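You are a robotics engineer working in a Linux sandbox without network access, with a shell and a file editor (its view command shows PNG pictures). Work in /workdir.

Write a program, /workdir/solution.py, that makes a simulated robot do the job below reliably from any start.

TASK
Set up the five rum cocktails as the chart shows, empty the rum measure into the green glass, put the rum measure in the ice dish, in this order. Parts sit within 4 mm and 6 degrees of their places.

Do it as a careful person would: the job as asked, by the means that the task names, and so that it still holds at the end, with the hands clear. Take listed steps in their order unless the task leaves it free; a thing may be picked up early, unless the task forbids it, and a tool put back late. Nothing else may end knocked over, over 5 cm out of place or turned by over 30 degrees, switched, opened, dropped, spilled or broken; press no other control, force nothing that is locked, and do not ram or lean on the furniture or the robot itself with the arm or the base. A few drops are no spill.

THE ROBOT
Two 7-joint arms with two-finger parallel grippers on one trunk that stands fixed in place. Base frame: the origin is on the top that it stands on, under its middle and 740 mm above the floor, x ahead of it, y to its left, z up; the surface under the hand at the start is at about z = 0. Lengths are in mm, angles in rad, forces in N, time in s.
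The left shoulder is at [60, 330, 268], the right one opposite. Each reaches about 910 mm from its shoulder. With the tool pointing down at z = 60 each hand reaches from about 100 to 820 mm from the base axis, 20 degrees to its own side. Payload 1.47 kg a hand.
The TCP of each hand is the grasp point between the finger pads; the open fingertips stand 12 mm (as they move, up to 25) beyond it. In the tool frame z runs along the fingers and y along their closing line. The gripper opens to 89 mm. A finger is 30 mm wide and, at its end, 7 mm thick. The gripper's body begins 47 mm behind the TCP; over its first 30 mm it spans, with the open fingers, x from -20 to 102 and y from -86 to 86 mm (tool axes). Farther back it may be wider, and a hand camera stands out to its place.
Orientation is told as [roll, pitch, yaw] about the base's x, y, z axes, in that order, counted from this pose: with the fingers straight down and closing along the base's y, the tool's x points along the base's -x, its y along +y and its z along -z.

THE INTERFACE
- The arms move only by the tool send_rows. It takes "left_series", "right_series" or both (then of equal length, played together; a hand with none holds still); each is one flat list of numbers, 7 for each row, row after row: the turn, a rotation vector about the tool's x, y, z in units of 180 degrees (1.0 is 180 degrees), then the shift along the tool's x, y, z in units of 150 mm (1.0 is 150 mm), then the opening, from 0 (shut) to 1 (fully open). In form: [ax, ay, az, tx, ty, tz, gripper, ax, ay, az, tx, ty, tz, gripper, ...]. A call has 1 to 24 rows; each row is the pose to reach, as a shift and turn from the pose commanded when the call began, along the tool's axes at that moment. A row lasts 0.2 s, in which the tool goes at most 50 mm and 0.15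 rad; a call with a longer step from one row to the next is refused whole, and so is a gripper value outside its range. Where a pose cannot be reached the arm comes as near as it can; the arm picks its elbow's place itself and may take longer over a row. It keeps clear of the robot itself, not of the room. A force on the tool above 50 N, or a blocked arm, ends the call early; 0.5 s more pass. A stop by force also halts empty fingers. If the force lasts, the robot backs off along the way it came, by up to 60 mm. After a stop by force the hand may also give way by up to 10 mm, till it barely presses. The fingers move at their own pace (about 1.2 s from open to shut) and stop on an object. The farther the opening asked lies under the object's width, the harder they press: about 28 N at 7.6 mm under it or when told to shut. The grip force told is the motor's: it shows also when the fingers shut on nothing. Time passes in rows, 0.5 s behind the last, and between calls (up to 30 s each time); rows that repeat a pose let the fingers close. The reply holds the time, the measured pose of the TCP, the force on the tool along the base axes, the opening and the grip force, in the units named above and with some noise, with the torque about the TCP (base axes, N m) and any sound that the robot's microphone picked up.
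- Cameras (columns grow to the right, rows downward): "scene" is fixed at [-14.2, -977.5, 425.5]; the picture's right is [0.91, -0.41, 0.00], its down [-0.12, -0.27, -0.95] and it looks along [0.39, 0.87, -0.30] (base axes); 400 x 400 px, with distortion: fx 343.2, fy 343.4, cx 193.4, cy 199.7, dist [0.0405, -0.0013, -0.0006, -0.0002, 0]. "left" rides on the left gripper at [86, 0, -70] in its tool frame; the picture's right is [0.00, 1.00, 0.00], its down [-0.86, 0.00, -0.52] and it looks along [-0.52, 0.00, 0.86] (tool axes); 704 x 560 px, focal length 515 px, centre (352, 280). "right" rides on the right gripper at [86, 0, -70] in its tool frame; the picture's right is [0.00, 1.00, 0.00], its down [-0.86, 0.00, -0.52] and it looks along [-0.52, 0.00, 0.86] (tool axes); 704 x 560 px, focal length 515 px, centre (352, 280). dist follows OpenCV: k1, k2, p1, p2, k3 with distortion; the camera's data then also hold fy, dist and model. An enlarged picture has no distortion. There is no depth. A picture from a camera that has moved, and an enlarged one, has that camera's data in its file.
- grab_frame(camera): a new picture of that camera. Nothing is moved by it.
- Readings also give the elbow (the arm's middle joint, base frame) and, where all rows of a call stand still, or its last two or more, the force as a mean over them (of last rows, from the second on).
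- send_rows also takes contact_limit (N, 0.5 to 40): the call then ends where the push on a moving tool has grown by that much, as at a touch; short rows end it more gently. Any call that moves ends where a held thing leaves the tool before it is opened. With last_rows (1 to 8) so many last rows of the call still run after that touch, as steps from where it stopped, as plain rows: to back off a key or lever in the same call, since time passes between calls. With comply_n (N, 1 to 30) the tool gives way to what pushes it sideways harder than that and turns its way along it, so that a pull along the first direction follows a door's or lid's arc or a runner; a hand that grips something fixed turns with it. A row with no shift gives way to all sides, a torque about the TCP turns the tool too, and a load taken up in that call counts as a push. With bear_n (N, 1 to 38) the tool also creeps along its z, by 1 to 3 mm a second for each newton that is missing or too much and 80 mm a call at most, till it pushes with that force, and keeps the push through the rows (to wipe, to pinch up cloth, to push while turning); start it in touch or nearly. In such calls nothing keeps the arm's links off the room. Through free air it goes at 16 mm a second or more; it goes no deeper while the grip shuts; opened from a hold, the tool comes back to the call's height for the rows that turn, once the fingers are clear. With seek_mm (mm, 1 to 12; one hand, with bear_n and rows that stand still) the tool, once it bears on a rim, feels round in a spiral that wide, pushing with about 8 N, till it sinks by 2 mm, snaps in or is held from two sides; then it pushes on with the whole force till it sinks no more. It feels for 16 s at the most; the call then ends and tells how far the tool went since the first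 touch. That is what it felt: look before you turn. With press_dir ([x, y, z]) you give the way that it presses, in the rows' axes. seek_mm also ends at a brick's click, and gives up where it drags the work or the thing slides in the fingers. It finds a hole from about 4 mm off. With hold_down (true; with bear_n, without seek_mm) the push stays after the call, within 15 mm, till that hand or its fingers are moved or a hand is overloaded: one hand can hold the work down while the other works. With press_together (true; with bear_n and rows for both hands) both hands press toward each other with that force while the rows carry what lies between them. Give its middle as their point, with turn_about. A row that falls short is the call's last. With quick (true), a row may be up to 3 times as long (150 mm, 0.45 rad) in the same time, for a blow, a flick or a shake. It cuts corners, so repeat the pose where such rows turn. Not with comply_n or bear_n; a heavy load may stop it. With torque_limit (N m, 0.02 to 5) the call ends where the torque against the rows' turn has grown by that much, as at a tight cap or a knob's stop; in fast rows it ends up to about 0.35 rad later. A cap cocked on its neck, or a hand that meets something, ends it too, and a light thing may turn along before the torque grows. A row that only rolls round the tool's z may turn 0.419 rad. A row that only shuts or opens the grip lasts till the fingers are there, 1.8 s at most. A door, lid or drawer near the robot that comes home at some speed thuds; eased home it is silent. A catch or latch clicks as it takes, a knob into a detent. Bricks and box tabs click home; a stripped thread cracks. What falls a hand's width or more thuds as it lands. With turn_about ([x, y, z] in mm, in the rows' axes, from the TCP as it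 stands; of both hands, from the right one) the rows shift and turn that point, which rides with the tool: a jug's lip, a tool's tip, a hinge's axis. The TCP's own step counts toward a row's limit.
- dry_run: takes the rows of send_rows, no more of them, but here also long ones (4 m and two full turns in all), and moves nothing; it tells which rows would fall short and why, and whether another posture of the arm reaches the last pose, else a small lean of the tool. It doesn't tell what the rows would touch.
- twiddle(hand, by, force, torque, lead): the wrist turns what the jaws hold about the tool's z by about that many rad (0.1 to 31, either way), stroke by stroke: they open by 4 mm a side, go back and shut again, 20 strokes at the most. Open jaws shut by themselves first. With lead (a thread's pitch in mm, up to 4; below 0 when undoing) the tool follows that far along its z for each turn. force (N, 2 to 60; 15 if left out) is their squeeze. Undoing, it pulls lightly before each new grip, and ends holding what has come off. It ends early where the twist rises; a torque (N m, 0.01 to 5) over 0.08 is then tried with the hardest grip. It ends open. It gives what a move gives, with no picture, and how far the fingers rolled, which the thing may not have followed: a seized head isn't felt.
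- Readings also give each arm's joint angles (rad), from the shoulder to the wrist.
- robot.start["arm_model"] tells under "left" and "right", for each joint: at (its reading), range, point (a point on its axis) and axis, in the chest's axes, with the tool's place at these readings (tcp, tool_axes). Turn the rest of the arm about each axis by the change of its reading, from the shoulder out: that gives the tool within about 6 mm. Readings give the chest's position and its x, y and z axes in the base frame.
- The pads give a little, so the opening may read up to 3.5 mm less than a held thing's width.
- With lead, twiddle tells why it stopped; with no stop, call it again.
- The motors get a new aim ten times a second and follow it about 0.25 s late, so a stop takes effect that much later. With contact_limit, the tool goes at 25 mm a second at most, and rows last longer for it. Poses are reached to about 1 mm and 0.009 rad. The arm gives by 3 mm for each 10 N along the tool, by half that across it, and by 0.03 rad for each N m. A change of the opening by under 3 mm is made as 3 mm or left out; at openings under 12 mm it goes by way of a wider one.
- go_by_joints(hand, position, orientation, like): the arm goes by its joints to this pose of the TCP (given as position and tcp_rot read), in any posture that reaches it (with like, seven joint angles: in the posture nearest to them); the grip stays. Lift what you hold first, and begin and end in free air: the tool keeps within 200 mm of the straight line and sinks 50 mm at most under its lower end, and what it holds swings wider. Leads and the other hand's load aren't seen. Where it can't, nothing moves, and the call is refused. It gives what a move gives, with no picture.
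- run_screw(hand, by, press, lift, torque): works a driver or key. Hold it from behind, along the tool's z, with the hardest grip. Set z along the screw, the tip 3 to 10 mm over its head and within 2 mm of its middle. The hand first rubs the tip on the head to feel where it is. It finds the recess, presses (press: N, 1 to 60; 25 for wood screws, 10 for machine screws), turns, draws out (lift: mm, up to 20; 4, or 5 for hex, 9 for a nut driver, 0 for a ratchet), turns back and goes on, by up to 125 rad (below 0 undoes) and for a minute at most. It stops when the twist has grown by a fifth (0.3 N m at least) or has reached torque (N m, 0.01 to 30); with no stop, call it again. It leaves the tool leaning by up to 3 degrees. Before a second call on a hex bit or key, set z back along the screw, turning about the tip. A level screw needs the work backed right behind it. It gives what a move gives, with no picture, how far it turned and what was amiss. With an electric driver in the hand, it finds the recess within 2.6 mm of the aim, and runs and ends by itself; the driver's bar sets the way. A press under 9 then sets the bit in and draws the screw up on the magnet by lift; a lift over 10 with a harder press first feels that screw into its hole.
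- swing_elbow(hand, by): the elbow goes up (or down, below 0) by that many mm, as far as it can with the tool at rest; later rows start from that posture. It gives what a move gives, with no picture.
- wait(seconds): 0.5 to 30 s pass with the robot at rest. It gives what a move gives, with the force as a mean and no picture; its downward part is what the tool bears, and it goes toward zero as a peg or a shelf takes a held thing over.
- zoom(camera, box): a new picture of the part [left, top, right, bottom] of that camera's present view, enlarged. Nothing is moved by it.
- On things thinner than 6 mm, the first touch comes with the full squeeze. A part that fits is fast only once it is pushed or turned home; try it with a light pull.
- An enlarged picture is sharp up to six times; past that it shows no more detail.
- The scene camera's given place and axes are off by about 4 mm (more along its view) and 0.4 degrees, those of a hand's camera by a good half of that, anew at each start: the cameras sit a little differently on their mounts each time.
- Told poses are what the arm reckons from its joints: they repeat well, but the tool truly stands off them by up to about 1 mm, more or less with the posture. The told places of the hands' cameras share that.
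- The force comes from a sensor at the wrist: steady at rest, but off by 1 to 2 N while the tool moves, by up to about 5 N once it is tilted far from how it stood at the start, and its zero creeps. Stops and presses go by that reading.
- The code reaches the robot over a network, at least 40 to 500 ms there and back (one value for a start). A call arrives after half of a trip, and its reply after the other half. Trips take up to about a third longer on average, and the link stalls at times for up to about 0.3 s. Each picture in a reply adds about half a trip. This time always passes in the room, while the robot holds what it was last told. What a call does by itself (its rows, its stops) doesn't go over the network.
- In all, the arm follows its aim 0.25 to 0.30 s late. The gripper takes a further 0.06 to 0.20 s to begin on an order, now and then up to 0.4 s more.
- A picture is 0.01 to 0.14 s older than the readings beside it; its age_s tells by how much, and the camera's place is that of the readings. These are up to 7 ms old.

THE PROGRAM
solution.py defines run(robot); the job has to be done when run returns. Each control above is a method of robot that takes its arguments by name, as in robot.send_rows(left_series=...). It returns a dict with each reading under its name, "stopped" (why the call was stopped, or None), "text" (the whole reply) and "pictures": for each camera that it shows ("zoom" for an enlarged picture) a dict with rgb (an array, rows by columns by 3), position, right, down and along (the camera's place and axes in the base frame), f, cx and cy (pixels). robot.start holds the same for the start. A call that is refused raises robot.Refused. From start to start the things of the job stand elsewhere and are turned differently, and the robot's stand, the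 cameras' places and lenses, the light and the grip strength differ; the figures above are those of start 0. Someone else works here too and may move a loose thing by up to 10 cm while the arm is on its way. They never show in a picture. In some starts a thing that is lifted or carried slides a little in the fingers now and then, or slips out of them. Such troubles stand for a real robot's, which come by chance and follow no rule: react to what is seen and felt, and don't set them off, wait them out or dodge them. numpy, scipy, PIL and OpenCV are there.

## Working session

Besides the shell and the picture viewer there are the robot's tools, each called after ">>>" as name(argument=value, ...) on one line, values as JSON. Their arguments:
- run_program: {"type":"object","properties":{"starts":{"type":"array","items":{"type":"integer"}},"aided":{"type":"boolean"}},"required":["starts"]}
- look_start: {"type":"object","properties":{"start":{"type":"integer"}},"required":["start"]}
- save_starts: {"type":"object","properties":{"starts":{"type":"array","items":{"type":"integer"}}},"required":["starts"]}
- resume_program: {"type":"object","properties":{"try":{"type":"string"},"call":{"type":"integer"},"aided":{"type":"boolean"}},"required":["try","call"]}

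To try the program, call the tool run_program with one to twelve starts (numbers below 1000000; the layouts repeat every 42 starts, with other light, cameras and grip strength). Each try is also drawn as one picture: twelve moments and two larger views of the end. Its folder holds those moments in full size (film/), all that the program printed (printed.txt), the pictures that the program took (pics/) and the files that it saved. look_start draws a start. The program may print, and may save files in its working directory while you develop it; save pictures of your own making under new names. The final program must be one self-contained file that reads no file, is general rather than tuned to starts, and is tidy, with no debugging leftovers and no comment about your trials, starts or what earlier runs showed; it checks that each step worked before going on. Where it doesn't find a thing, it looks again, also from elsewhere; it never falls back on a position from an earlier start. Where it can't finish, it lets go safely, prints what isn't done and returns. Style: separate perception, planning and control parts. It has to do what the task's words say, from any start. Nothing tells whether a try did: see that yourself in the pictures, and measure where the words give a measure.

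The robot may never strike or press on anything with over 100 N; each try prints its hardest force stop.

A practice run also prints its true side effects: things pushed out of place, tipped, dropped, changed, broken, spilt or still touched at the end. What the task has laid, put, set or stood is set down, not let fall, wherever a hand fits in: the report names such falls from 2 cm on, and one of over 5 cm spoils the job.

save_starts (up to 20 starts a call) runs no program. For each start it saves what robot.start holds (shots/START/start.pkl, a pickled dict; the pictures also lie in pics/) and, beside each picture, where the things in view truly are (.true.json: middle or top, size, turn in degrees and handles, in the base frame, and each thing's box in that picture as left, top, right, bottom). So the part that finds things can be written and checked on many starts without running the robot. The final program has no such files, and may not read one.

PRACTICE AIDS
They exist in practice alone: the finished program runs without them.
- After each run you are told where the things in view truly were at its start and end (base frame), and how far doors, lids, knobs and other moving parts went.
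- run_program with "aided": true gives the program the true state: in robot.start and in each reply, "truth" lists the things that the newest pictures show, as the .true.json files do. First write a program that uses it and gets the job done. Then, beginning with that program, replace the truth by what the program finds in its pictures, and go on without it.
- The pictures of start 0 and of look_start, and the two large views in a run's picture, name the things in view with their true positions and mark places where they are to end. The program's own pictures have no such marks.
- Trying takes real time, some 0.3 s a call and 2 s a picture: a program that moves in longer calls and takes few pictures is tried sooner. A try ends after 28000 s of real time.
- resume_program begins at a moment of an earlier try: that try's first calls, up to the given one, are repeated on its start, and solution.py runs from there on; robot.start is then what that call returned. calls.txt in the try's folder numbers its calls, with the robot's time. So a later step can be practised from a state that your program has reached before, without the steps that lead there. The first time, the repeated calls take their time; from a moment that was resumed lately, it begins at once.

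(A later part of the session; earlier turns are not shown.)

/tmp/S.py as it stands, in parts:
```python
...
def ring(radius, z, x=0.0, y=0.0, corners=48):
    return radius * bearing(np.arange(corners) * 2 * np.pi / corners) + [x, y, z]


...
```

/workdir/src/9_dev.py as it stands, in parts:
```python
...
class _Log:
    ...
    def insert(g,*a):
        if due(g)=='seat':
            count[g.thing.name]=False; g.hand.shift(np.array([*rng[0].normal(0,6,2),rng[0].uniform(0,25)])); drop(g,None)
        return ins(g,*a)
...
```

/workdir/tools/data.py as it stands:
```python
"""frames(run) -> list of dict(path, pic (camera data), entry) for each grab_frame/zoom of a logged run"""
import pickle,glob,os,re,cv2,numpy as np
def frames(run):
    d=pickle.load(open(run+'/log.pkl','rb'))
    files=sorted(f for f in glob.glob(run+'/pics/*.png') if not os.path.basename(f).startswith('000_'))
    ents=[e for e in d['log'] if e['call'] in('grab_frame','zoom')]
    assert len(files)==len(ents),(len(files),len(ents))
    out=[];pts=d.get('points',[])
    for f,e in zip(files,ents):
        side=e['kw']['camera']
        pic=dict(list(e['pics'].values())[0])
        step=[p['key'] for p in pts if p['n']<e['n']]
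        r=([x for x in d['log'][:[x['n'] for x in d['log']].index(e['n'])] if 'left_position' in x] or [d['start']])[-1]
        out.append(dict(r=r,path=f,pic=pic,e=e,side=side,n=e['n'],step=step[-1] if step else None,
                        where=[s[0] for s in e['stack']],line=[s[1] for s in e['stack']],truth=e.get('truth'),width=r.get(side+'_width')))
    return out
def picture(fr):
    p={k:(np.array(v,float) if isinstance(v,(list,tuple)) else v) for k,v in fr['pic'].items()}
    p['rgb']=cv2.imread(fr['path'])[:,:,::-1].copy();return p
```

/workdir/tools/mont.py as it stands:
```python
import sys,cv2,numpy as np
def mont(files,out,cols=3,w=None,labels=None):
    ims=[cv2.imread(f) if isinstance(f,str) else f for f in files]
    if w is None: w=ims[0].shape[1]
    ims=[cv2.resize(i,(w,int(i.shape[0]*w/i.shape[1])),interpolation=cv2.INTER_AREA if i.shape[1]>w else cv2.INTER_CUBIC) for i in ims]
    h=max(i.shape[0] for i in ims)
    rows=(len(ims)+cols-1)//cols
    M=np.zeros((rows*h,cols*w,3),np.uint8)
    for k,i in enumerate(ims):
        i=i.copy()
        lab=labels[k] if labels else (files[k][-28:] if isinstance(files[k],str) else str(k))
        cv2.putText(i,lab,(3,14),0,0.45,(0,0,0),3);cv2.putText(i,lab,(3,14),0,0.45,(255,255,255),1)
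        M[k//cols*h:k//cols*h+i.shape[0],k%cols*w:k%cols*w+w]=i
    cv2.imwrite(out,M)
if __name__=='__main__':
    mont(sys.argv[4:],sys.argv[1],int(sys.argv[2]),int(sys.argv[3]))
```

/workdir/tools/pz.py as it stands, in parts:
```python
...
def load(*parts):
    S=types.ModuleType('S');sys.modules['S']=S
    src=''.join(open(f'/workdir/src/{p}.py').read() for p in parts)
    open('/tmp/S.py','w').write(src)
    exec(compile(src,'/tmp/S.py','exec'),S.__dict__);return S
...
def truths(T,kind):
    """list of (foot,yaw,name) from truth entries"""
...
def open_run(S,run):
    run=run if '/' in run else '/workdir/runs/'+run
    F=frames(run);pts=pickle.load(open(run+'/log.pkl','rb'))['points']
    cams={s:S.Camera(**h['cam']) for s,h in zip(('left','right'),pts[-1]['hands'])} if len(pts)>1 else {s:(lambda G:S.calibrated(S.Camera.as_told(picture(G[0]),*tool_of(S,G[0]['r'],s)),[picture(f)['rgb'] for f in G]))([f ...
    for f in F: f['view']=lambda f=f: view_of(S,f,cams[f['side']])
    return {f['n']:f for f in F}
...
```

```bash
cd /workdir && cat src/5_job.py
```

```text
# ======================================================================================
# The job
# ======================================================================================

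SURVEYS = (  # the spots of the left half over which the camera is held, and its height there
    ([(330, 70), (280, 270), (340, 470), (290, 660)], 520),
    ([(240, 100), (400, 200), (220, 420), (400, 560), (260, 700)], 440),
)
VIEWPOINTS = (  # for a search about one place: the camera's distance and the hand's tilt
    (430, CAMERA_SLANT), (400, 0.2), (400, 0.9), (300, 0.1), (330, 0.7),
)
TRIES = 6


class Bartender:
    def __init__(self, robot):
        self.hands = [Hand(robot, "left"), Hand(robot, "right")]
        self.mishaps = Trouble, robot.Refused
        self.world = World()
        self.grasp = None  # of what is being carried
        self.spilt = False
        self.searches = Counter()  # by the name of what was missing
        self.vain_searches = 0

    def make_ready(self, hand):
        """Get the other arm out of the way, and this one over the counter."""
        room = Room(self.world)
        for other in self.hands:
            if other is not hand:
                other.park(room)
        hand.get_ready(room)

    # ---- looking

    def look_at(self, point, distance, tilt=CAMERA_SLANT, headings=ANY_HEADING):
        """A view of a point by the hand on its side, else by the other; none if neither can.
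        For a close view, the hand that is already over the counter comes first."""
        room, close = Room(self.world), distance < 300
        for hand in sorted(self.hands, key=lambda h: (close and h.parked, -h.outward * point[1])):
            ways = ways_to_look(hand.arm, room, point, distance, tilt, headings)
            if ways:
                self.make_ready(hand)
                hand.opening = FULL_OPENING
                if hand.travel(ways, room):
                    return [hand.look()]
        return []

    def look_around(self, near, repeats):
        """Yield sets of views with the area that they cover: first about a place, if one is
        given, then of the whole counter. A repeated search begins from another viewpoint."""
        if near is not None:
            spot = at_height(near, 0)
            first, second, third = np.roll(VIEWPOINTS, -repeats, 0)[:3]
            views = self.look_at(spot, *first)
            yield views, (spot, 140.0)
            yield views + self.look_at(spot, *second) + self.look_at(spot, *third), (spot, 230.0)
        for spots, height in SURVEYS:
            views = []
            for side, (x, y) in product((1, -1), spots):
                spot = np.array([x, side * y, 0.0])
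                views += self.look_at(spot, height, headings=[side * np.pi / 2])
            yield views, COUNTER

    def find(self, *names):
        """Make sure that it is known where the things of these names are."""
        world = self.world
        missing = world.lacks(names)
        if not missing:
            return
        first = missing[0]
        if self.vain_searches >= 3:
            raise Trouble(f"the search for the {first} is given up")
        was = world.last_seen.get(first) or world.get(HOLDERS.get(first))
        self.searches[first] += 1
        for views, area in self.look_around(was and was.foot, self.searches[first] - 1):
            if views:
                complete(world, views, area)
            print("found", "; ".join(f"{t.name} {t.foot[0]:.0f} {t.foot[1]:.0f} {np.degrees(t.yaw):.0f}" for t in world.things if not t.served))  #dev
            if len(views) > 1:
                for name in world.lacks(names):
                    self.look_closer(find_fallen(world, views, area, name))
            if not world.lacks(names):
                return
        self.vain_searches += 1
        raise Trouble(f"there is no sign of the {' or the '.join(world.lacks(names))}")

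    def look_closer(self, guesses):
        """Add to the world the first of the guesses that a close view bears out."""
        for guess in guesses:
            views = self.look_at(at_height(guess.middle, max(guess.outline[3], 60)), 245)
            if any(self.correct(view, guess) for view in views):
                self.world.add(guess)
                return

    def correct(self, view, thing):
        """Correct a thing's place by a close view. Returns whether the view shows it there."""
        if thing.kind == "board":
            for served in self.world.load_of(thing):
                view.hide(served.placed(body_of(served)))
        found = in_sight(view, thing) and locate(view, thing)
        if found:
            self.world.move(thing, found)
        return bool(found)

    def confirm(self, view, thing):
        """Like `correct`, but a thing that should show and does not has gone missing."""
        seen = self.correct(view, thing)
        if not seen and in_sight(view, thing) and not dazzled(view, thing):
            self.world.forget(thing)
            raise Trouble(f"the {thing.name} is not where it was")
        print("  out of sight", thing.name) if not seen else 0  #dev
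        return seen

    def confirm_colour(self, view, glass):
        """Glare may have let two glasses be taken for each other from afar."""
        votes = colour_votes(view, glass)
        shown = self.world.get(f"{COLOURS[votes.argmax()]} glass")
        if votes.max() > 10 and shown is not glass and not (shown.served or glass.served):
            glass.colour, shown.colour = shown.colour, glass.colour
            raise Trouble(f"that is the {glass.name}")

    def check(self, hand, thing):
        """Make sure that a thing stands where it was let go, looking from elsewhere if need be."""
        if not self.correct(hand.look(), thing):
            middle = at_height(thing.middle, thing.outline[3])
            views = (view for tilt in (0.3, 0.0, 0.6) for view in self.look_at(middle, 260, tilt))
            if not any(self.correct(view, thing) for view in views):
                self.world.forget(thing)
                raise Trouble(f"the {thing.name} is not where it was let go")

    # ---- taking, carrying and setting down

    def arrange(self, things, stages):
        """The best plan that the robot agrees to, with its hand made ready."""
        hands = {hand.arm: hand for hand in self.hands}
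        plans = plans_for(hands, self.world, things, stages)
        for plan in sorted(plans, key=lambda plan: 0.1 * hands[plan.arm].parked - plan.merit)[:10]:
            hand, room = hands[plan.arm], Room(self.world, [plan.thing])
            self.make_ready(hand)
            if all(hand.find_route(ways, room)[0] for ways in plan.ways[::-1]):
                print("plan", hand.side, plan.tilt, round(plan.merit, 2))  #dev
                return Grasp(hand, plan)
        raise Trouble(f"neither hand can do it with the {things[0].name} where it is")

    def go_on(self, grasp, **speed):
        """Go to where the next stage begins, and return its poses."""
        poses = grasp.hand.travel(grasp.ways.pop(0), Room(self.world, [grasp.thing]), **speed)
        if not poses:
            raise Trouble(f"the {grasp.hand.side} hand finds no way")
        return poses

    def grip(self, things, stages=()):
        """Grip one of the things in a way that suits the stages that are to follow."""
        grasp = self.arrange(things, stages)
        hand, thing, opening = grasp.hand, grasp.thing, grasp.hold.opening
        hand.set_opening(opening)
        self.go_on(grasp)
        for decisive in (self.world.holder(thing) or thing, thing):
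            view = hand.look()
            self.confirm(view, decisive)
            if decisive is not thing:
                self.correct(view, thing)
            if thing.shape == "glass":
                self.confirm_colour(view, thing)
            hand.follow([hovering(grasp.pose_on(thing), opening, thing.outline[3])])
        if not grasp.close():
            self.world.failed_grips.append(grasp.pose_on(thing))
            self.world.forget(thing)
            raise Trouble(f"the fingers do not get hold of the {thing.name}")
        self.grasp = grasp
        return grasp

    def take(self, things, stages, **speed):
        grasp = self.grip(things, stages)
        grasp.hand.shift(18 * UP, step=6)
        grasp.hand.rise(**speed)
        return grasp

    def bring(self, grasp, target, spot):
        """Carry the held thing to a spot over a target, looking at the target on the way down.
        `spot` is a function, as the target's place gets corrected."""
        self.go_on(grasp)
        grasp.inspect()
        seen = self.confirm(grasp.look(), target)
        grasp.move_to(spot())
        (self.correct if seen else self.confirm)(grasp.look(), target)

    def let_go(self, grasp, foot, opening, lift):
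        """Open the fingers and draw them up and off the thing, which is now at `foot`."""
        grasp.hand.set_opening(opening)
        grasp.thing.foot, self.grasp = foot, None
        grasp.hand.shift(lift * UP, step=12)

    def put_back(self, grasp):
        """Set the held thing down on a resting place, or where it is if none is in reach."""
        hand, thing, support = grasp.hand, grasp.thing, 0.0
        room = Room(self.world, [thing])
        hand.rise(**GENTLY)
        grasp.inspect()
        can_stand = grasp.hold.can_stand(grasp.tilt)
        for goal in resting_places(hand.arm, self.world, thing, can_stand, hand.place):
            ways = ways_onto(hand.arm, room, grasp.hold, grasp.tilt, goal)
            if hand.travel(ways, room, **GENTLY):
                hand.follow([grasp.pose_on(goal).shifted(30 * UP)], contact_limit=5)
                hand.settle(grasp.foot, goal.foot + 25 * UP, (0.5, 0.5, 2))
                thing.yaw, thing.lean, support = goal.yaw, goal.lean, goal.foot[2]
                break
        hand.lower(hand.in_base(grasp.foot)[2] + 20, 2, 3)
        self.let_go(grasp, at_height(hand.in_base(grasp.foot), support), grasp.hold.opening, 50)

    def stand_up(self, vessel):
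        """Stand up a vessel that has fallen over; it may first have to be laid in the open."""
        for _ in range(3):
            if vessel.lean:
                grasp = self.take([vessel], [], **GENTLY)
                self.put_back(grasp)
                self.check(grasp.hand, vessel)
        if vessel.lean:
            raise Trouble(f"the {vessel.name} is still on its side")

    def recover(self):
        """After a mishap, get the hands empty and up."""
        grasp = self.grasp
        if grasp and grasp.hand.holds(grasp.hold.width):
            self.put_back(grasp)
        elif grasp:
            thing, foot, self.grasp = grasp.thing, grasp.hand.in_base(grasp.foot), None
            thing.foot, thing.lean = at_height(foot, self.world.floor_at(foot, VESSEL_SIZE)), 0.0
            self.world.forget(thing)
            grasp.hand.rest(1.5)
            grasp.hand.look()  #dev
        for hand in self.hands:
            hand.rise()

    # ---- the steps

    def place_glass(self, colour):
        """Returns the glass, standing in its well."""
        world = self.world
        self.find(*STANDING)
        glass = world.get(f"{colour} glass")
        self.stand_up(glass)
        if not glass.served and level_distance(glass.foot, world.well(colour)) > 3.5:
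            grasp = self.take([glass], [lambda *how: ways_to(*how, world.well(colour), 0)])
            self.bring(grasp, world.get("board"), lambda: world.well(colour) + 20 * UP)
            groping = Groping(box(*[np.linspace(-5, 5, 21)] * 2, (0,)), 1.4, 1.2)
            grasp.insert(world.well(colour), BOARD_TOP - WELL_FLOOR, groping, (0.4, 0.4, 1.5), 3.0)
            self.let_go(grasp, world.well(colour), 70, 55)
            self.check(grasp.hand, glass)
            if level_distance(glass.foot, world.well(colour)) > 3.5:
                raise Trouble(f"the {glass.name} is not in its well")
        glass.served = True
        return glass

    def lower_ice_into(self, glass, yaw):
        """Let a block go as deep in the glass as the fingers reach. Returns the block."""
        if not self.world.loose("ice"):
            raise Trouble("there is no ice left")
        grasp = self.take(self.world.loose("ice"), [lambda arm, room, hold, tilt: ways_to(
            arm, Room(self.world, [glass]), hold, tilt, ice_release(glass, tilt), yaw)])
        hand, block = grasp.hand, grasp.thing
        self.bring(grasp, glass, lambda: glass.foot + (GLASS_HEIGHT + 10) * UP)
        hand.settle(grasp.foot, glass.foot + (GLASS_HEIGHT + 7) * UP, (0.8, 0.8, 1.0))
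        release = ice_release(glass, grasp.tilt)
        if hand.lower(grasp.height_over(release), 2, 3):
            print("  touched", hand.in_base(grasp.foot) - release)  #dev
            hand.shift(1.0 * UP)
        if grasp.height_over(release) > 9 or not hand.holds(ICE_SIDE):
            raise Trouble("the ice does not go into the glass")
        self.let_go(grasp, glass.foot + GLASS_FLOOR * UP, 35, 45)
        block.yaw, block.served = yaw, True
        self.check(hand, block)
        return block

    def add_ice(self, colour, turn):
        """If the block has turned as it fell, its glass is turned to make up for that."""
        glass = self.place_glass(colour)
        self.find("ice")
        yaw = self.world.get("board").yaw + turn
        block = self.world.served_with(glass, "ice") or self.lower_ice_into(glass, yaw)
        for _ in range(2):
            for view in self.look_at(glass.foot + GLASS_HEIGHT * UP, 210):
                if self.correct(view, block):
                    block.yaw = ice_yaw(view, block)
            error = wrap(yaw - block.yaw, np.pi / 2)
            if abs(error) < np.radians(3):
                break
            print("  TURN", np.degrees(error))  #dev
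            grasp = self.grip([glass])
            grasp.turn(error)
            block.yaw = yaw
            self.let_go(grasp, glass.foot, 70, 75)

    def garnish(self, colour, kind):
        world, glass = self.world, self.place_glass(colour)
        self.find(kind)
        yaw, slit = world.get("board").yaw + FRUIT_BEARING, FRUIT_SIZES[kind][2]
        grasp = self.take(world.loose(kind), [lambda arm, room, hold, tilt: ways_to(
            arm, Room(world, [glass]), hold, tilt, fruit_seat(glass, kind, yaw), yaw)])
        self.bring(grasp, glass, lambda: fruit_seat(glass, kind, yaw) + (slit + 9) * UP)
        seat, fruit = fruit_seat(glass, kind, yaw), grasp.thing
        groping = Groping(np.outer(np.linspace(-5, 5, 101), bearing(yaw)), 1.0, 0.45)
        grasp.insert(seat, slit, groping, (0.3, 0.8, 1.0), 1.5)
        self.let_go(grasp, seat, grasp.hold.opening, 28)
        fruit.yaw, fruit.served = yaw, True
        self.check(grasp.hand, fruit)

    def pour(self, grasp, glass):
        """The planned poses are corrected for where the glass is and how the measure sits."""
        hand, poses = grasp.hand, self.go_on(grasp, **GENTLY)
        tilt, glass_was = grasp.tilt, glass.foot
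        grasp.inspect(full=True)
        self.confirm(grasp.look(), glass)
        slide = grasp.foot - grasp.hold.foot(tilt)
        poses = [pose.shifted(glass.foot - glass_was - pose.axes @ slide) for pose in poses[1:]]
        if not hand.can_follow(poses):
            raise Trouble(f"the {hand.side} hand cannot tip the measure there")
        hand.follow(poses[:1], **GENTLY)
        has_rum(v := hand.look(), held_fit(v, "measure", grasp.foot, grasp.axes, False))  #dev
        for seconds in (3, 6):
            hand.follow(poses[1:], step=6, turn=0.04)
            hand.rest(seconds)
            hand.follow(poses[-2::-1], step=15, turn=0.1)
            if not has_rum(*grasp.inspect()):
                return
        if abs(grasp.tilt - tilt) > 0.2:  # else it was tipped past level, and only drops show
            raise Trouble("the measure has turned in the fingers, and there is rum left in it")

    def set_in_dish(self, grasp, spot):
        grasp.insert(spot, 16, Groping(np.zeros((1, 3)), 1.0, 1.0), (0.5, 0.5, 2), 2.5)
        self.let_go(grasp, spot, grasp.hold.opening, 50)
        self.check(grasp.hand, grasp.thing)

    def add_rum(self):
        """Empty the measure into the green glass and set it in the middle of the dish."""
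        world, glass = self.world, self.place_glass("green")
        dish, measure = world.get("dish"), world.get("measure")

        def floor():
            return dish.point(0, 0, DISH_FLOOR)

        if measure.lean and not world.measure_empty:
            world.measure_empty = self.spilt = True
        self.stand_up(measure)
        if not world.measure_empty or level_distance(measure.foot, floor()) > 10:
            stages = [] if world.measure_empty else [lambda *how: ways_to_pour(*how, glass)]
            stages.append(lambda *how: ways_to(*how, floor(), 0))
            grasp = self.take([measure], stages, **GENTLY)
            if not world.measure_empty:
                self.pour(grasp, glass)
                world.measure_empty = True
            self.bring(grasp, dish, lambda: floor() + 26 * UP)
            self.set_in_dish(grasp, floor())
        for good_enough in (2.0, 2.5, 3.0):
            for view in self.look_at(floor() + MEASURE_HEIGHT * UP, 240):
                self.correct(view, measure)
                self.correct(view, dish)
            error = floor() - measure.foot
            print("  off middle", error)  #dev
            if np.linalg.norm(error) < good_enough:
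                return
            self.set_in_dish(self.grip([measure]), measure.foot + error)
        raise Trouble("the measure is not in the middle of the dish")

    def stand_clear(self):
        for hand in self.hands:
            hand.park(Room(self.world))

    def attempt(self, step, *arguments):
        """Do a step, beginning it anew after a mishap. Returns whether it got done."""
        for _ in range(TRIES):
            try:
                self.recover()
                step(*arguments)
                return True
            except self.mishaps as trouble:
                print(f"Trouble: {trouble}.")
        return False

    def serve(self):
        """Do the rounds in order. A step that fails gets a second chance at its round's end,
        when what was in its way may be gone."""
        rounds = [
            [(f"put the {colour} glass on the board", self.place_glass, colour)
             for colour in COLOURS],
            [(f"put ice into the {colour} glass", self.add_ice, colour, turn)
             for colour, _, turn in CHART if turn is not None],
            [(f"put the {kind} on the {colour} glass", self.garnish, colour, kind)
             for colour, kind, _ in CHART],
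            [("pour the rum and put the measure into the dish", self.add_rum)],
        ]
        for steps in rounds:
            for _ in range(2):
                steps[:] = [step for step in steps if not self.attempt(*step[1:])]
            if steps:
                break
        self.attempt(self.stand_clear)
        undone = [step[0] for steps in rounds for step in steps]
        undone += ["get the rum into the green glass: it was spilt"] * self.spilt
        print("Not done: " + "; ".join(undone) if undone else "All done.")


def run(robot):
    Bartender(robot).serve()
```

```bash
cat /tmp/hue3.py; echo ------; cat /tmp/hue4.py; ls -la /tmp/hues.pkl; ls /tmp/*.py | head -100
```

```text
import pickle,numpy as np,cv2,collections
from scipy import optimize
D=pickle.load(open('/tmp/hues.pkl','rb'))
C=('green','blue','orange','yellow','red')
A={"green": (92, 16), "blue": (235, 30), "orange": (23, 4.5), "yellow": (46, 8),"red": (6, 6)}
wrap=lambda a,p:(a+p/2)%p-p/2
def votes(d,gain,A,B):
    c=np.clip(d['rgb']*gain,0,255).astype(np.float32)
    h,s=cv2.cvtColor(c[None]/255,cv2.COLOR_RGB2HSV)[0].T[:2];cl=c.max(1)>248
    m,sp=np.where(cl,np.array([B[n] for n in C]).T[...,None],np.array([A[n] for n in C]).T[...,None])
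    L=np.exp(-.5*(wrap(h-m,360)/sp)**2)
    return (L/(L.sum(0)+.05))@((s>.2)*np.where(d['direct'],1,.15))
for label,A1,B in (('old',A,A),('new',A,{**A,'orange':(30,7),'yellow':(53,7),'green':(98,12)}),('new2',{**A,'yellow':(44,7),'green':(95,14)},{**A,'orange':(30,8),'yellow':(55,7),'green':(98,12)})):
  for gain in (.6,1,1.1,1.22,1.35):
    bad=[];near=[];marg=[]
    for st in {d['st'] for d in D}:
        E=[d for d in D if d['st']==st]
        first=min([d['n'] for d in E if d['kind']=='near']+[40])
        V=np.array([sum((votes(d,gain,A1,B) for d in E if d['name']==n and d['n']<first),np.zeros(5)) for n in C])
        r,c=optimize.linear_sum_assignment(np.sqrt(V),maximize=True)
        if any((r!=c)&(V[r,c]>=3)): bad.append(st)
        for d in E:
            if d['kind']=='near':
                v=votes(d,gain,A1,B)
                if v.max()>10:
                    marg.append(v[C.index(d['name'])]/v.sum())
                    if C[v.argmax()]!=d['name']: near.append((st,d['name'],C[v.argmax()]))
    print(label,gain,bad,len(near),near[:5],np.percentile(marg,[0,1,5]).round(2))
------
exec(open('/tmp/hue3.py').read().split('for label')[0])
N=[d for d in D if d['kind']=='near' and votes(d,.6,A,A).argmax()==C.index(d['name'])]
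for label,A1,B in (('old',A,A),('new',A,{**A,'orange':(30,7),'yellow':(53,7),'green':(98,12)}),('new3',A,{**A,'orange':(28,6),'yellow':(52,8),'green':(98,12)}),('new4',A,{**A,'orange':(29,7),'yellow':(52,8),'green':(98,12)})):
  for gain in (1,1.1,1.22,1.35):
    own=[];oth=[]
    for d in N:
        v=votes(d,gain,A1,B);k=C.index(d['name'])
        if v.max()>10: own.append(v[k]/v.max());oth.append(np.delete(v,k).max()/v.max())
    print(label,gain,np.sort(own)[:6].round(2),np.sort(oth)[::-1][:12].round(2),len(own))
-rw-r--r-- 1 agent agent 1099731 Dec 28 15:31 /tmp/hues.pkl
/tmp/S.py
/tmp/an.py
/tmp/body.py
/tmp/c1.py
/tmp/ch.py
/tmp/ch2.py
/tmp/chk.py
/tmp/chk2.py
/tmp/chk3.py
/tmp/chk4.py
/tmp/cmp.py
/tmp/cv.py
/tmp/d1.py
/tmp/d2.py
/tmp/d3.py
/tmp/d4.py
/tmp/d5.py
/tmp/d6.py
/tmp/e1.py
/tmp/e2.py
/tmp/e3.py
/tmp/e4.py
/tmp/e5.py
/tmp/e6.py
/tmp/ed.py
/tmp/expo.py
/tmp/fin.py
/tmp/final.py
/tmp/fing.py
/tmp/gt.py
/tmp/h1.py
/tmp/h2.py
/tmp/hue1.py
/tmp/hue2.py
/tmp/hue3.py
/tmp/hue4.py
/tmp/i1.py
/tmp/i2.py
/tmp/i3.py
/tmp/i4.py
/tmp/i5.py
/tmp/i6.py
/tmp/iceset.py
/tmp/it.py
/tmp/it2.py
/tmp/k1.py
/tmp/k2.py
/tmp/l1.py
/tmp/l2.py
/tmp/l3.py
/tmp/l4.py
/tmp/ly.py
/tmp/m.py
/tmp/m1.py
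/tmp/m2.py
/tmp/m3.py
/tmp/m4.py
/tmp/m5.py
/tmp/m6.py
/tmp/mg.py
/tmp/mg2.py
/tmp/mg3.py
/tmp/mv.py
/tmp/near.py
/tmp/p1.py
/tmp/p2.py
/tmp/p3.py
/tmp/pre.py
/tmp/q1.py
/tmp/q2.py
/tmp/q3.py
/tmp/q4.py
/tmp/r1.py
/tmp/r2.py
/tmp/r3.py
/tmp/r4.py
/tmp/rackset.py
/tmp/rt.py
/tmp/rt2.py
/tmp/rt3.py
/tmp/rt4.py
/tmp/rumt.py
/tmp/s18.py
/tmp/s30.py
/tmp/s35.py
/tmp/sol.py
/tmp/t1.py
/tmp/t10.py
/tmp/t11.py
/tmp/t12.py
/tmp/t13.py
/tmp/t14.py
/tmp/t15.py
/tmp/t16.py
/tmp/t17.py
/tmp/t18.py
/tmp/t19.py
/tmp/t2.py
/tmp/t20.py
/tmp/t21.py
```

```bash
cd /workdir && cat /tmp/hue1.py; echo ------; cat /tmp/hue2.py; sed -n 296,345p src/2b_find.py; cat tools/pz.py | head -60; ls runs | wc -l; ls runs/055_start407; ls runs/055_start407/pics | head
```

```text
import sys;sys.path.insert(0,'/workdir/tools')
from pz import *
S=load('1_facts','2a_core','2b_find');S.print=lambda *a:0
out=[];done=set()
for run in sorted(glob.glob('/workdir/runs/0[345]*_start*'))[::-1]:
    st=run.split('start')[-1]
    if st in done: continue
    try: F=open_run(S,run)
    except Exception as x: continue
    F=[f for f in F.values() if f['truth'] and f['step'] and f['step'][0]=='place_glass']
    if len(F)<20: continue
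    done.add(st)
    for f in F:
        kind='far' if 'look_around' in f['where'] else 'near' if 'grip' in f['where'] else None
        if not kind: continue
        view=f['view']()
        T=f['truth']['things'] if isinstance(f['truth'],dict) else f['truth']
        for foot,yaw,name in truths(T,'glass'):
            if foot[2]>2: continue
            if kind=='near' and name.split()[0]!=f['step'][1][0]: continue
            spots = foot + np.vstack([S.ring(r, S.GLASS_FLOOR, corners=r) for r in (7, 14, 19)])
            at_rim = spots + (view.eye - spots) * (S.GLASS_HEIGHT - S.GLASS_FLOOR) / (view.eye - spots)[:, 2:]
            direct = np.linalg.norm((at_rim - foot)[:, :2], axis=1) < S.RIM_RADIUS - 3
            px=view.project(spots);ok=view.sample(view.clear,px)>0.99
            if ok.any(): out.append(dict(st=st,run=run.split('/')[-1],n=f['n'],kind=kind,name=name.split()[0],rgb=view.sample(view.rgb,px)[ok],direct=direct[ok]))
pickle.dump(out,open('/tmp/hues.pkl','wb'));print(len(done),len(out))
------
import pickle,numpy as np,cv2
D=pickle.load(open('/tmp/hues.pkl','rb'))
for gain in (1,1.22):
  for name in ('red','orange','yellow','green','blue'):
    c=np.vstack([d['rgb'][d['direct']] for d in D if d['name']==name]);c=np.clip(c*gain,0,255).astype(np.float32)
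    h,s=cv2.cvtColor(c[None]/255,cv2.COLOR_RGB2HSV)[0].T[:2];h=np.where(h>330,h-360,h);cl=c.max(1)>248
    q=lambda m:(int(m.sum()),np.percentile(h[m],[1,5,25,50,75,95,99]).round().tolist() if m.sum() else None)
    print(gain,name,q((s>.2)&~cl),'clipped',q((s>.2)&cl),'pale',round((s<=.2).mean(),2))


def add_unmoved(world, views):
    """Add the missing things that are still about where they were last seen. The board and the
    rack are left to a wider search: moved along by a well or a slot, they would still fit here."""
    for was in list(world.last_seen.values()):
        if was.kind in (*VESSELS, "dish") and not was.lean:
            for thing, merit in candidates(views, was.kind, 1, was.foot, 25.0):
                print("unmoved", was.name, thing.foot - was.foot, round(merit, 2))  #dev
                level = abs(world.floor_at(thing.foot, VESSEL_SIZE) - thing.foot[2]) < 5
                if merit >= FOUND_FROM_AFAR[was.kind] and level:
                    world.add(replace(was, foot=thing.foot, yaw=thing.yaw))


def add_glasses(world, views, area):
    """Glasses are told apart by their colours; one that shows none may be the only one left."""
    colours = [colour for colour in COLOURS if not world.get(f"{colour} glass")]
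    glasses = colours and new_things(world, views, "glass", 14, area)[:len(COLOURS)]
    if not glasses:
        return
    all_votes = np.array([sum(colour_votes(view, glass) for view in views) for glass in glasses])
    votes = all_votes[:, [COLOURS.index(colour) for colour in colours]]
    print("colours", colours, votes.round().astype(int).tolist())  #dev
    rows, columns = optimize.linear_sum_assignment(np.sqrt(votes), maximize=True)
    sure = votes[rows, columns] >= 3
    one_left = len(glasses) == len(colours) == sure.sum() + 1
    for row, column, shown in zip(rows, columns, sure):
        if shown or (one_left and all_votes[row].sum() < 10):
            world.add(replace(glasses[row], colour=colours[column]))


def add_ice_blocks(world, views):
    dish = world.get("dish")
    if dish and not world.load_of(dish):
        count = world.unserved("ice") - len(world.loose("ice"))
        for block in find_ice(views, dish.point(0, 0, DISH_FLOOR), dish.yaw, 54, count):
            world.add(block)


def add_fruit(world, views):
    """If a piece is missing from the rack, all that are left are told apart anew. One view is
    not enough for that: it may show them edge on."""
    rack, emptied = world.get("rack"), [thing.slot for thing in world.things if thing.served]
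    slots = [slot for slot in range(len(SLOTS)) if slot not in emptied]
    kinds = [kind for kind in FRUIT_SIZES for _ in range(world.unserved(kind))]
    if rack and len(views) > 1 and len(world.load_of(rack)) < len(kinds):
        known, found = world.load_of(rack), find_fruit(views, rack, slots, kinds)
        if len(found) > len(known):
            world.things = [thing for thing in world.things if thing not in known]
            for fruit in found:
"""perception test helpers"""
import sys,types,glob,pickle,json,cv2,numpy as np
sys.path.insert(0,'/workdir/tools')
from data import frames,picture
from mont import mont
np.set_printoptions(precision=2,suppress=True,linewidth=170)
def load(*parts):
    S=types.ModuleType('S');sys.modules['S']=S
    src=''.join(open(f'/workdir/src/{p}.py').read() for p in parts)
    open('/tmp/S.py','w').write(src)
    exec(compile(src,'/tmp/S.py','exec'),S.__dict__);return S
def tool_of(S,r,side):
    return np.array(r[side+'_position'],float),S.Rotation.from_euler('xyz',r[side+'_tcp_rot']).as_matrix()@S.TOOL_DOWN
def view_of(S,fr,cam=None):
    p=picture(fr);t=tool_of(S,fr['r'],fr['side'])
    v=S.View(p['rgb'],cam or S.Camera.as_told(p,*t),*t);v.hide_fingers(fr['width']);return v
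def start_view(S,n,side,cal=True):
    d=pickle.load(open(f'/workdir/shots/{n}/start.pkl','rb'))
    p={k:(np.array(v) if isinstance(v,(list,tuple)) else v) for k,v in d['pictures'][side].items()}
    t=tool_of(S,d,side);c=S.Camera.as_told(p,*t)
    if cal: c=S.calibrated(c,[p['rgb']])
    v=S.View(p['rgb'],c,*t);v.hide_fingers(d[side+'_width'])
    v.truth=json.load(open(glob.glob(f'/workdir/shots/{n}/pics/*{side}.true.json')[0]));return v
def load_run(S,run):
    F=frames('/workdir/runs/'+run);cams={}
    for side in('left','right'):
        G=[f for f in F if f['side']==side and f['step'] and f['step'][0]=='survey' and f['width']>88]
        cams[side]=S.calibrated(S.Camera.as_told(picture(G[0]),*tool_of(S,G[0]['r'],side)),[picture(f)['rgb'] for f in G])
    for f in F: f['view']=lambda f=f: view_of(S,f,cams[f['side']])
    return F,cams
RUNS=['024_start26','024_start5','024_start8','024_start17','020_start0','020_start2']
def draw(view,solids=(),origin=None,axes=None,im=None,col=(0,255,0),k=1):
    if im is None:
        im=cv2.resize((view.rgb*(0.6+0.4*view.clear[...,None])).astype(np.uint8)[:,:,::-1],None,fx=k,fy=k,interpolation=cv2.INTER_CUBIC)
    if solids:
        P=view.outline([(origin+c@axes.T,s) for c,s in solids])[0]
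        for u in (view.project(P)+0.5)*k-0.5: cv2.circle(im,(int(u[0]*8),int(u[1]*8)),8,col,-1,cv2.LINE_AA,3)
    return im
def rect(v,o,u,w,hu,hw,s,grid=10):
    a=np.arange(-hu*s,hu*s+1)/s;b=np.arange(-hw*s,hw*s+1)/s
    P=np.array(o,float)+a[None,:,None]*np.array(u)+b[::-1,None,None]*np.array(w)
    uv=v.project(P).astype(np.float32)
    im=np.clip(cv2.remap(v.rgb,uv,None,cv2.INTER_CUBIC),0,255).astype(np.uint8)[:,:,::-1].copy()
    if grid:
        ov=im.copy()
        for x in range(-int(hu//grid)*grid,int(hu)+1,grid): cv2.line(ov,(int((x+hu)*s),0),(int((x+hu)*s),9999),(255,255,0) if x else (255,0,255),1)
        for y in range(-int(hw//grid)*grid,int(hw)+1,grid): cv2.line(ov,(0,int((hw-y)*s)),(9999,int((hw-y)*s)),(255,255,0) if y else (255,0,255),1)
        im=cv2.addWeighted(im,.6,ov,.4,0)
    return im
def tr(f,name): return [t for t in f['truth'] if t['name'].startswith(name)]
NAMES={'glass':'glass','measure':'rum measure','board':'tasting board','dish':'dish','rack':'garnish rack','ice':'ice block'}
def truths(T,kind):
    """list of (foot,yaw,name) from truth entries"""
    out={}
    for t in T:
        n=t['name']
        if n==NAMES.get(kind) or (kind=='glass' and n.endswith('glass')) or n.startswith(kind+' w'):
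            p=np.array([*t.get('centre',t.get('top'))[:2],t.get('foot_top_z',[0])[0]],float)
            out[tuple(p)]=(p,np.radians(t['yaw']),n)
        if kind=='rack' and n=='orange wheel' and t['foot_top_z'][0]==5 and not any(x['name']=='garnish rack' for x in T):
185
calls.txt
film
film.png
pics
printed.txt
solution.py
000_left.json
000_left.png
000_right.json
000_right.png
000_scene.json
000_scene.png
007_left.json
007_left.png
011_left.json
011_left.png
```

```bash
cd /workdir && sed -n 60,120p tools/pz.py; grep -n "class View" -A60 src/2a_core.py | head -110; cat runs/055_start407/pics/122_left.json; sed -n 1,12p runs/055_start407/calls.txt | cut -c1-200; sed -n 118,126p runs/055_start407/calls.txt | cut -c1-200; grep -n "class Thing" -A30 src/1_facts.py
```

```text
        if kind=='rack' and n=='orange wheel' and t['foot_top_z'][0]==5 and not any(x['name']=='garnish rack' for x in T):
            a=np.radians(t['yaw']);p=np.array([t['centre'][0]+68*np.sin(a),t['centre'][1]-68*np.cos(a),0]);out[tuple(p)]=(p,a,'rack')
    return list(out.values())
def load_sets(S):
    out=[]
    for a,d,t in pickle.load(open('/tmp/sets.pkl','rb')):
        v=S.View.__new__(S.View);v.__dict__.update(d);v.camera=S.Camera(**d['camera'])
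        out.append((a,v,t['things'] if isinstance(t,dict) else t))
    return out
def wake(v):
    import copy
    w=copy.copy(v);w.rgb=v.rgb.astype(np.float32);w.clear=v.clear.astype(np.float32);return w
def open_run(S,run):
    run=run if '/' in run else '/workdir/runs/'+run
    F=frames(run);pts=pickle.load(open(run+'/log.pkl','rb'))['points']
    cams={s:S.Camera(**h['cam']) for s,h in zip(('left','right'),pts[-1]['hands'])} if len(pts)>1 else {s:(lambda G:S.calibrated(S.Camera.as_told(picture(G[0]),*tool_of(S,G[0]['r'],s)),[picture(f)['rgb'] for f in G]))([f for f in F if f['side']==s and f['width']>88][:4]) for s in('left','right')}
    for f in F: f['view']=lambda f=f: view_of(S,f,cams[f['side']])
    return {f['n']:f for f in F}
def grid(ims,cols,path='/tmp/o.png',k=1):
    ims=[cv2.resize(i,None,fx=k,fy=k,interpolation=cv2.INTER_AREA) for i in ims] if k!=1 else list(ims)
    ims+=[ims[0]*0]*(-len(ims)%cols)
    cv2.imwrite(path,np.vstack([np.hstack(ims[i:i+cols]) for i in range(0,len(ims),cols)]))
def nearest_truth(f,words):
    tcp=np.array(f['r'][f['side']+'_position'])
    t=min((t for t in f['truth'] if 'centre' in t and any(w in t['name'] for w in words)),key=lambda t:np.hypot(*(np.array(t['centre'])-tcp)[:2]))
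    return t,np.array([*t['centre'][:2],t['foot_top_z'][0]],float),np.radians(t['yaw'])
def crop(im,v,p,w,h,k=1):
    u=((v.project(np.array(p,float))+0.5)*k).astype(int);im=cv2.copyMakeBorder(im,h,h,w,w,0)
    x,y=np.clip(u[0],0,704*k),np.clip(u[1],0,560*k)
    return im[y+h//2:y+h//2+h,x+w//2:x+w//2+w].copy()
39:class View:
40-    """A picture of a hand's camera, and where it was taken from."""
41-
42-    def __init__(self, rgb, camera, tcp, tool):
43-        self.camera, self.tcp, self.tool = camera, tcp, tool
44-        self.eye, self.axes = tcp + tool @ camera.place, camera.axes @ tool.T
45-        self.rgb = cv2.GaussianBlur(np.asarray(rgb, np.float32), (0, 0), 0.6)
46-        self.clear = np.pad(np.ones(np.subtract(self.rgb.shape[:2], 4), np.float32), 2)
47-
48-    def project(self, points):
49-        """The pixels of points; those behind the camera come to lie far outside the picture."""
50-        seen = (points - self.eye) @ self.axes.T
51-        rays = seen[..., :2] / np.maximum(seen[..., 2:], 1.0)
52-        return np.clip(self.camera.middle + self.camera.focal * rays, -1e4, 1e4)
53-
54-    def hide(self, points, margin=4):
55-        """Leave out what a convex solid covers."""
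56-        hull = cv2.convexHull(self.project(points).round().astype(np.int32))
57-        cv2.fillConvexPoly(self.clear, hull, 0)
58-        cv2.polylines(self.clear, [hull], True, 0, 2 * margin)
59-
60-    def hide_fingers(self, opening):
61-        tip, half = tip_reach(opening), opening / 2
62-        for side in (-1, 1):
63-            for reach_x, thickness, backs in ((15, 8, (1, 30)), (15, 9, (17, 45)),
64-                                              (14, 22, (38, 60))):
65-                part = box((-reach_x, reach_x), (side * half, side * (half + thickness)),
66-                           tip - np.array(backs))
67-                self.hide(self.tcp + part @ self.tool.T)
68-
69-    def sample(self, image, pixels):
70-        grid = pixels.reshape(len(pixels), -1, 2).astype(np.float32)
71-        values = cv2.remap(image, grid, None, cv2.INTER_LINEAR)
72-        return values.reshape(pixels.shape[:-1] + image.shape[2:])
73-
74-    def pixel_size(self, point):
75-        return max(float((point - self.eye) @ self.axes[2]), 40.0) / self.camera.focal
76-
77-    def outline(self, solids, step=6.0):
78-        """Points along the silhouettes of convex solids, about `step` pixels apart.
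79-
80-        A solid is its corners and its shade: 1 if it is lighter than what surrounds it, -1 if
81-        darker, else 0. Returns the points, the silhouette's direction there, and the shades.
82-        """
83-        points, directions, shades = [], [], []
84-        for corners, shade in solids:
85-            pixels = self.project(corners)
86-            order = [0, 1]
87-            if len(corners) > 2:
88-                order = cv2.convexHull(pixels.astype(np.float32), returnPoints=False)[:, 0]
89-                order = [*order, order[0]]
90-            legs = np.linalg.norm(np.diff(pixels[order], axis=0), axis=1)
91-            run = np.concatenate([[0], np.cumsum(legs + 1e-6)])
92-            count = int(np.clip(run[-1] / step, 4, 300))
93-            at = (np.arange(count) + 0.5) * run[-1] / count
94-            leg = np.searchsorted(run, at) - 1
95-            direction = np.diff(corners[order], axis=0)[leg]
96-            share = (at - run[leg]) / np.diff(run)[leg]
97-            points.append(corners[order][leg] + share[:, None] * direction)
98-            directions.append(direction / (np.linalg.norm(direction, axis=1, keepdims=True) + 1e-9))
99-            shades.append(np.full(count, shade))
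{"position": [396.1, 200.0, 261.3], "right": [-0.2638, 0.9646, -0.0074], "down": [0.827, 0.2301, 0.513], "along": [0.4965, 0.1293, -0.8584], "f": 515.3, "cx": 352.0, "cy": 280.0, "age_s": 0.031}1 4.2 s go_by_joints
2 4.4 s dry_run
3 9.5 s send_rows
4 14.6 s send_rows
5 14.8 s grab_frame
6 15.2 s dry_run
7 17.4 s send_rows
8 19.1 s swing_elbow
9 19.3 s grab_frame
10 19.6 s dry_run
11 21.9 s send_rows
12 22.1 s grab_frame
118 180.7 s grab_frame
119 181.8 s dry_run
120 182.2 s dry_run
121 183.1 s send_rows
122 183.7 s dry_run
123 185.3 s send_rows
124 185.5 s grab_frame
125 186.6 s dry_run
126 187.1 s dry_run
142:class Thing:
143-    """Something on the counter: the middle of its underside, and its turn."""
144-
145-    kind: str
146-    foot: np.ndarray
147-    yaw: float = 0.0
148-    colour: str = None  # of a glass
149-    served: bool = False  # it is on the board, or in or on a glass there
150-    lean: float = 0.0  # of a vessel that has fallen over, with its mouth toward the yaw
151-    slot: int = None  # of fruit: where in the rack it stands, or stood
152-
153-    @property
154-    def name(self):
155-        return f"{self.colour} glass" if self.colour else self.kind
156-
157-    @property
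158-    def shape(self):
159-        return f"lying {self.kind}" if self.lean else self.kind
160-
161-    @property
162-    def axes(self):
163-        return Rotation.from_euler("ZY", [self.yaw, self.lean]).as_matrix()
164-
165-    def point(self, x, y, z=0.0):
166-        return self.foot + self.axes @ (x, y, z)
167-
168-    def placed(self, points):
169-        """Points that are given in the thing's own axes."""
170-        return self.foot + points @ self.axes.T
171-
172-    def fallen_over(self):
```

```bash
cd /workdir && time python3 /tmp/hue1.py && cat > /tmp/hue5.py <<'E'
import sys;sys.path.insert(0,'/workdir/tools')
from pz import *
S=load('1_facts','2a_core','2b_find');S.print=lambda *a:0
run=glob.glob('/workdir/runs/*_start323')[-1];F=open_run(S,run)
G={}
for f in F.values():
    if f['truth'] and f['n']<45:
        T=f['truth']['things'] if isinstance(f['truth'],dict) else f['truth']
        for foot,yaw,name in truths(T,'glass'): G.setdefault(name.split()[0],foot)
print(G)
D=pickle.load(open('/tmp/hues.pkl','rb'));D=[d for d in D if d['st']!='407']
for p in sorted(glob.glob('/workdir/runs/055_start407/pics/*_[lr]*.png')):
    n=int(p.split('/')[-1][:3])
    if n==0 or (n>40 and n not in (122,128,135,141,148,154,161,163)): continue
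    j=json.load(open(p[:-4]+'.json'));rgb=cv2.GaussianBlur(cv2.imread(p)[:,:,::-1].astype(np.float32),(0,0),.6)
    eye=np.array(j['position']);ax=np.array([j['right'],j['down'],j['along']])
    for name,foot in G.items():
        if n>40 and name not in('orange','red'): continue
        spots = foot + np.vstack([S.ring(r, S.GLASS_FLOOR, corners=r) for r in (7, 14, 19)])
        at_rim = spots + (eye - spots) * (S.GLASS_HEIGHT - S.GLASS_FLOOR) / (eye - spots)[:, 2:]
        direct = np.linalg.norm((at_rim - foot)[:, :2], axis=1) < S.RIM_RADIUS - 3
        q=(spots-eye)@ax.T;px=q[:,:2]/q[:,2:]*j['f']+[j['cx'],j['cy']]
        ok=(px[:,0]>2)&(px[:,0]<700)&(px[:,1]>2)&(px[:,1]<350)
        if not ok.any(): continue
        c=cv2.remap(rgb,px[None].astype(np.float32),None,cv2.INTER_LINEAR)[0]
        near=n>40 and abs(px[:,0].mean()-352)<60
        if n>40 and not near: continue
        D.append(dict(st='407',run='055',n=n,kind='near' if near else 'far',name=name,rgb=c[ok],direct=direct[ok]))
        h=cv2.cvtColor(c[ok][None]/255,cv2.COLOR_RGB2HSV)[0]
        if name in('orange','red'): print(n,name,ok.sum(),direct[ok].sum(),np.median(c[ok],0),np.median((h[:,0]+90)%360-90).round(),np.median(h[:,1]).round(2))
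pickle.dump(D,open('/tmp/hues.pkl','wb'))
E
python3 /tmp/hue5.py
```

```text
68 2045
{'green': array([ 93., 172.,   0.]), 'blue': array([456., 409.,   0.]), 'orange': array([479., 221.,   0.]), 'yellow': array([184.,  30.,   0.]), 'red': array([484., 322.,   0.])}
11 orange 40 15 [252.22 181.13 154.8 ] 17.0 0.38
11 red 38 12 [226.45 135.27 134.54] 2.0 0.41
15 orange 40 3 [245.72 176.44 150.9 ] 16.0 0.38
15 red 40 14 [232.01 156.26 155.87] 4.0 0.33
25 orange 4 0 [235.9  131.48  75.41] 21.0 0.67
122 orange 40 18 [248.58 187.44 149.4 ] 15.0 0.34
128 red 40 19 [228.04 155.11 154.04] 3.0 0.35
135 orange 40 20 [243.97 183.56 157.08] 15.0 0.34
141 red 40 19 [229.88 156.11 157.34] 3.0 0.35
148 orange 40 19 [249.88 188.59 161.72] 15.0 0.33
154 red 40 19 [238.05 160.91 164.34] 1.0 0.35
real	0m27.469s
user	0m24.167s
sys	0m0.882s
```

```bash
cd /workdir && cat > /tmp/hue6.py <<'E'
import pickle,numpy as np,cv2
D=pickle.load(open('/tmp/hues.pkl','rb'))
col={'red':(0,0,255),'orange':(0,140,255),'yellow':(0,200,200),'green':(0,180,0),'blue':(255,0,0)}
ims=[]
for direct in (True,False):
  for clipped in (False,True):
    im=np.full((400,640,3),255,np.uint8)
    P=[]
    for d in D:
        c=d['rgb'][d['direct']==direct]
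        if not len(c): continue
        h,s,v=cv2.cvtColor(c[None].astype(np.float32)/255,cv2.COLOR_RGB2HSV)[0].T
        m=(v>.97)==clipped
        for a,b in zip(h[m],s[m]): P.append((((a+60)%360)*4,399-b*399,d['name'],d['st']=='407'))
    np.random.shuffle(P)
    for x in range(0,160,10): cv2.line(im,(x*4,0),(x*4,400),(220,220,220) if x!=60 else (0,0,0),1)
    for y in range(0,10): cv2.line(im,(0,y*40),(640,y*40),(220,220,220),1)
    for x,y,n,k in P:
        cv2.circle(im,(int(x),int(y)),1 if k else 0,col[n],-1)
    cv2.putText(im,f'direct {direct} clipped {clipped}',(5,20),0,.6,(0,0,0));ims.append(im)
cv2.imwrite('/tmp/o.png',np.vstack([np.hstack(ims[:2]),np.hstack(ims[2:])]))
E
python3 /tmp/hue6.py
```

```text
(no output)
```

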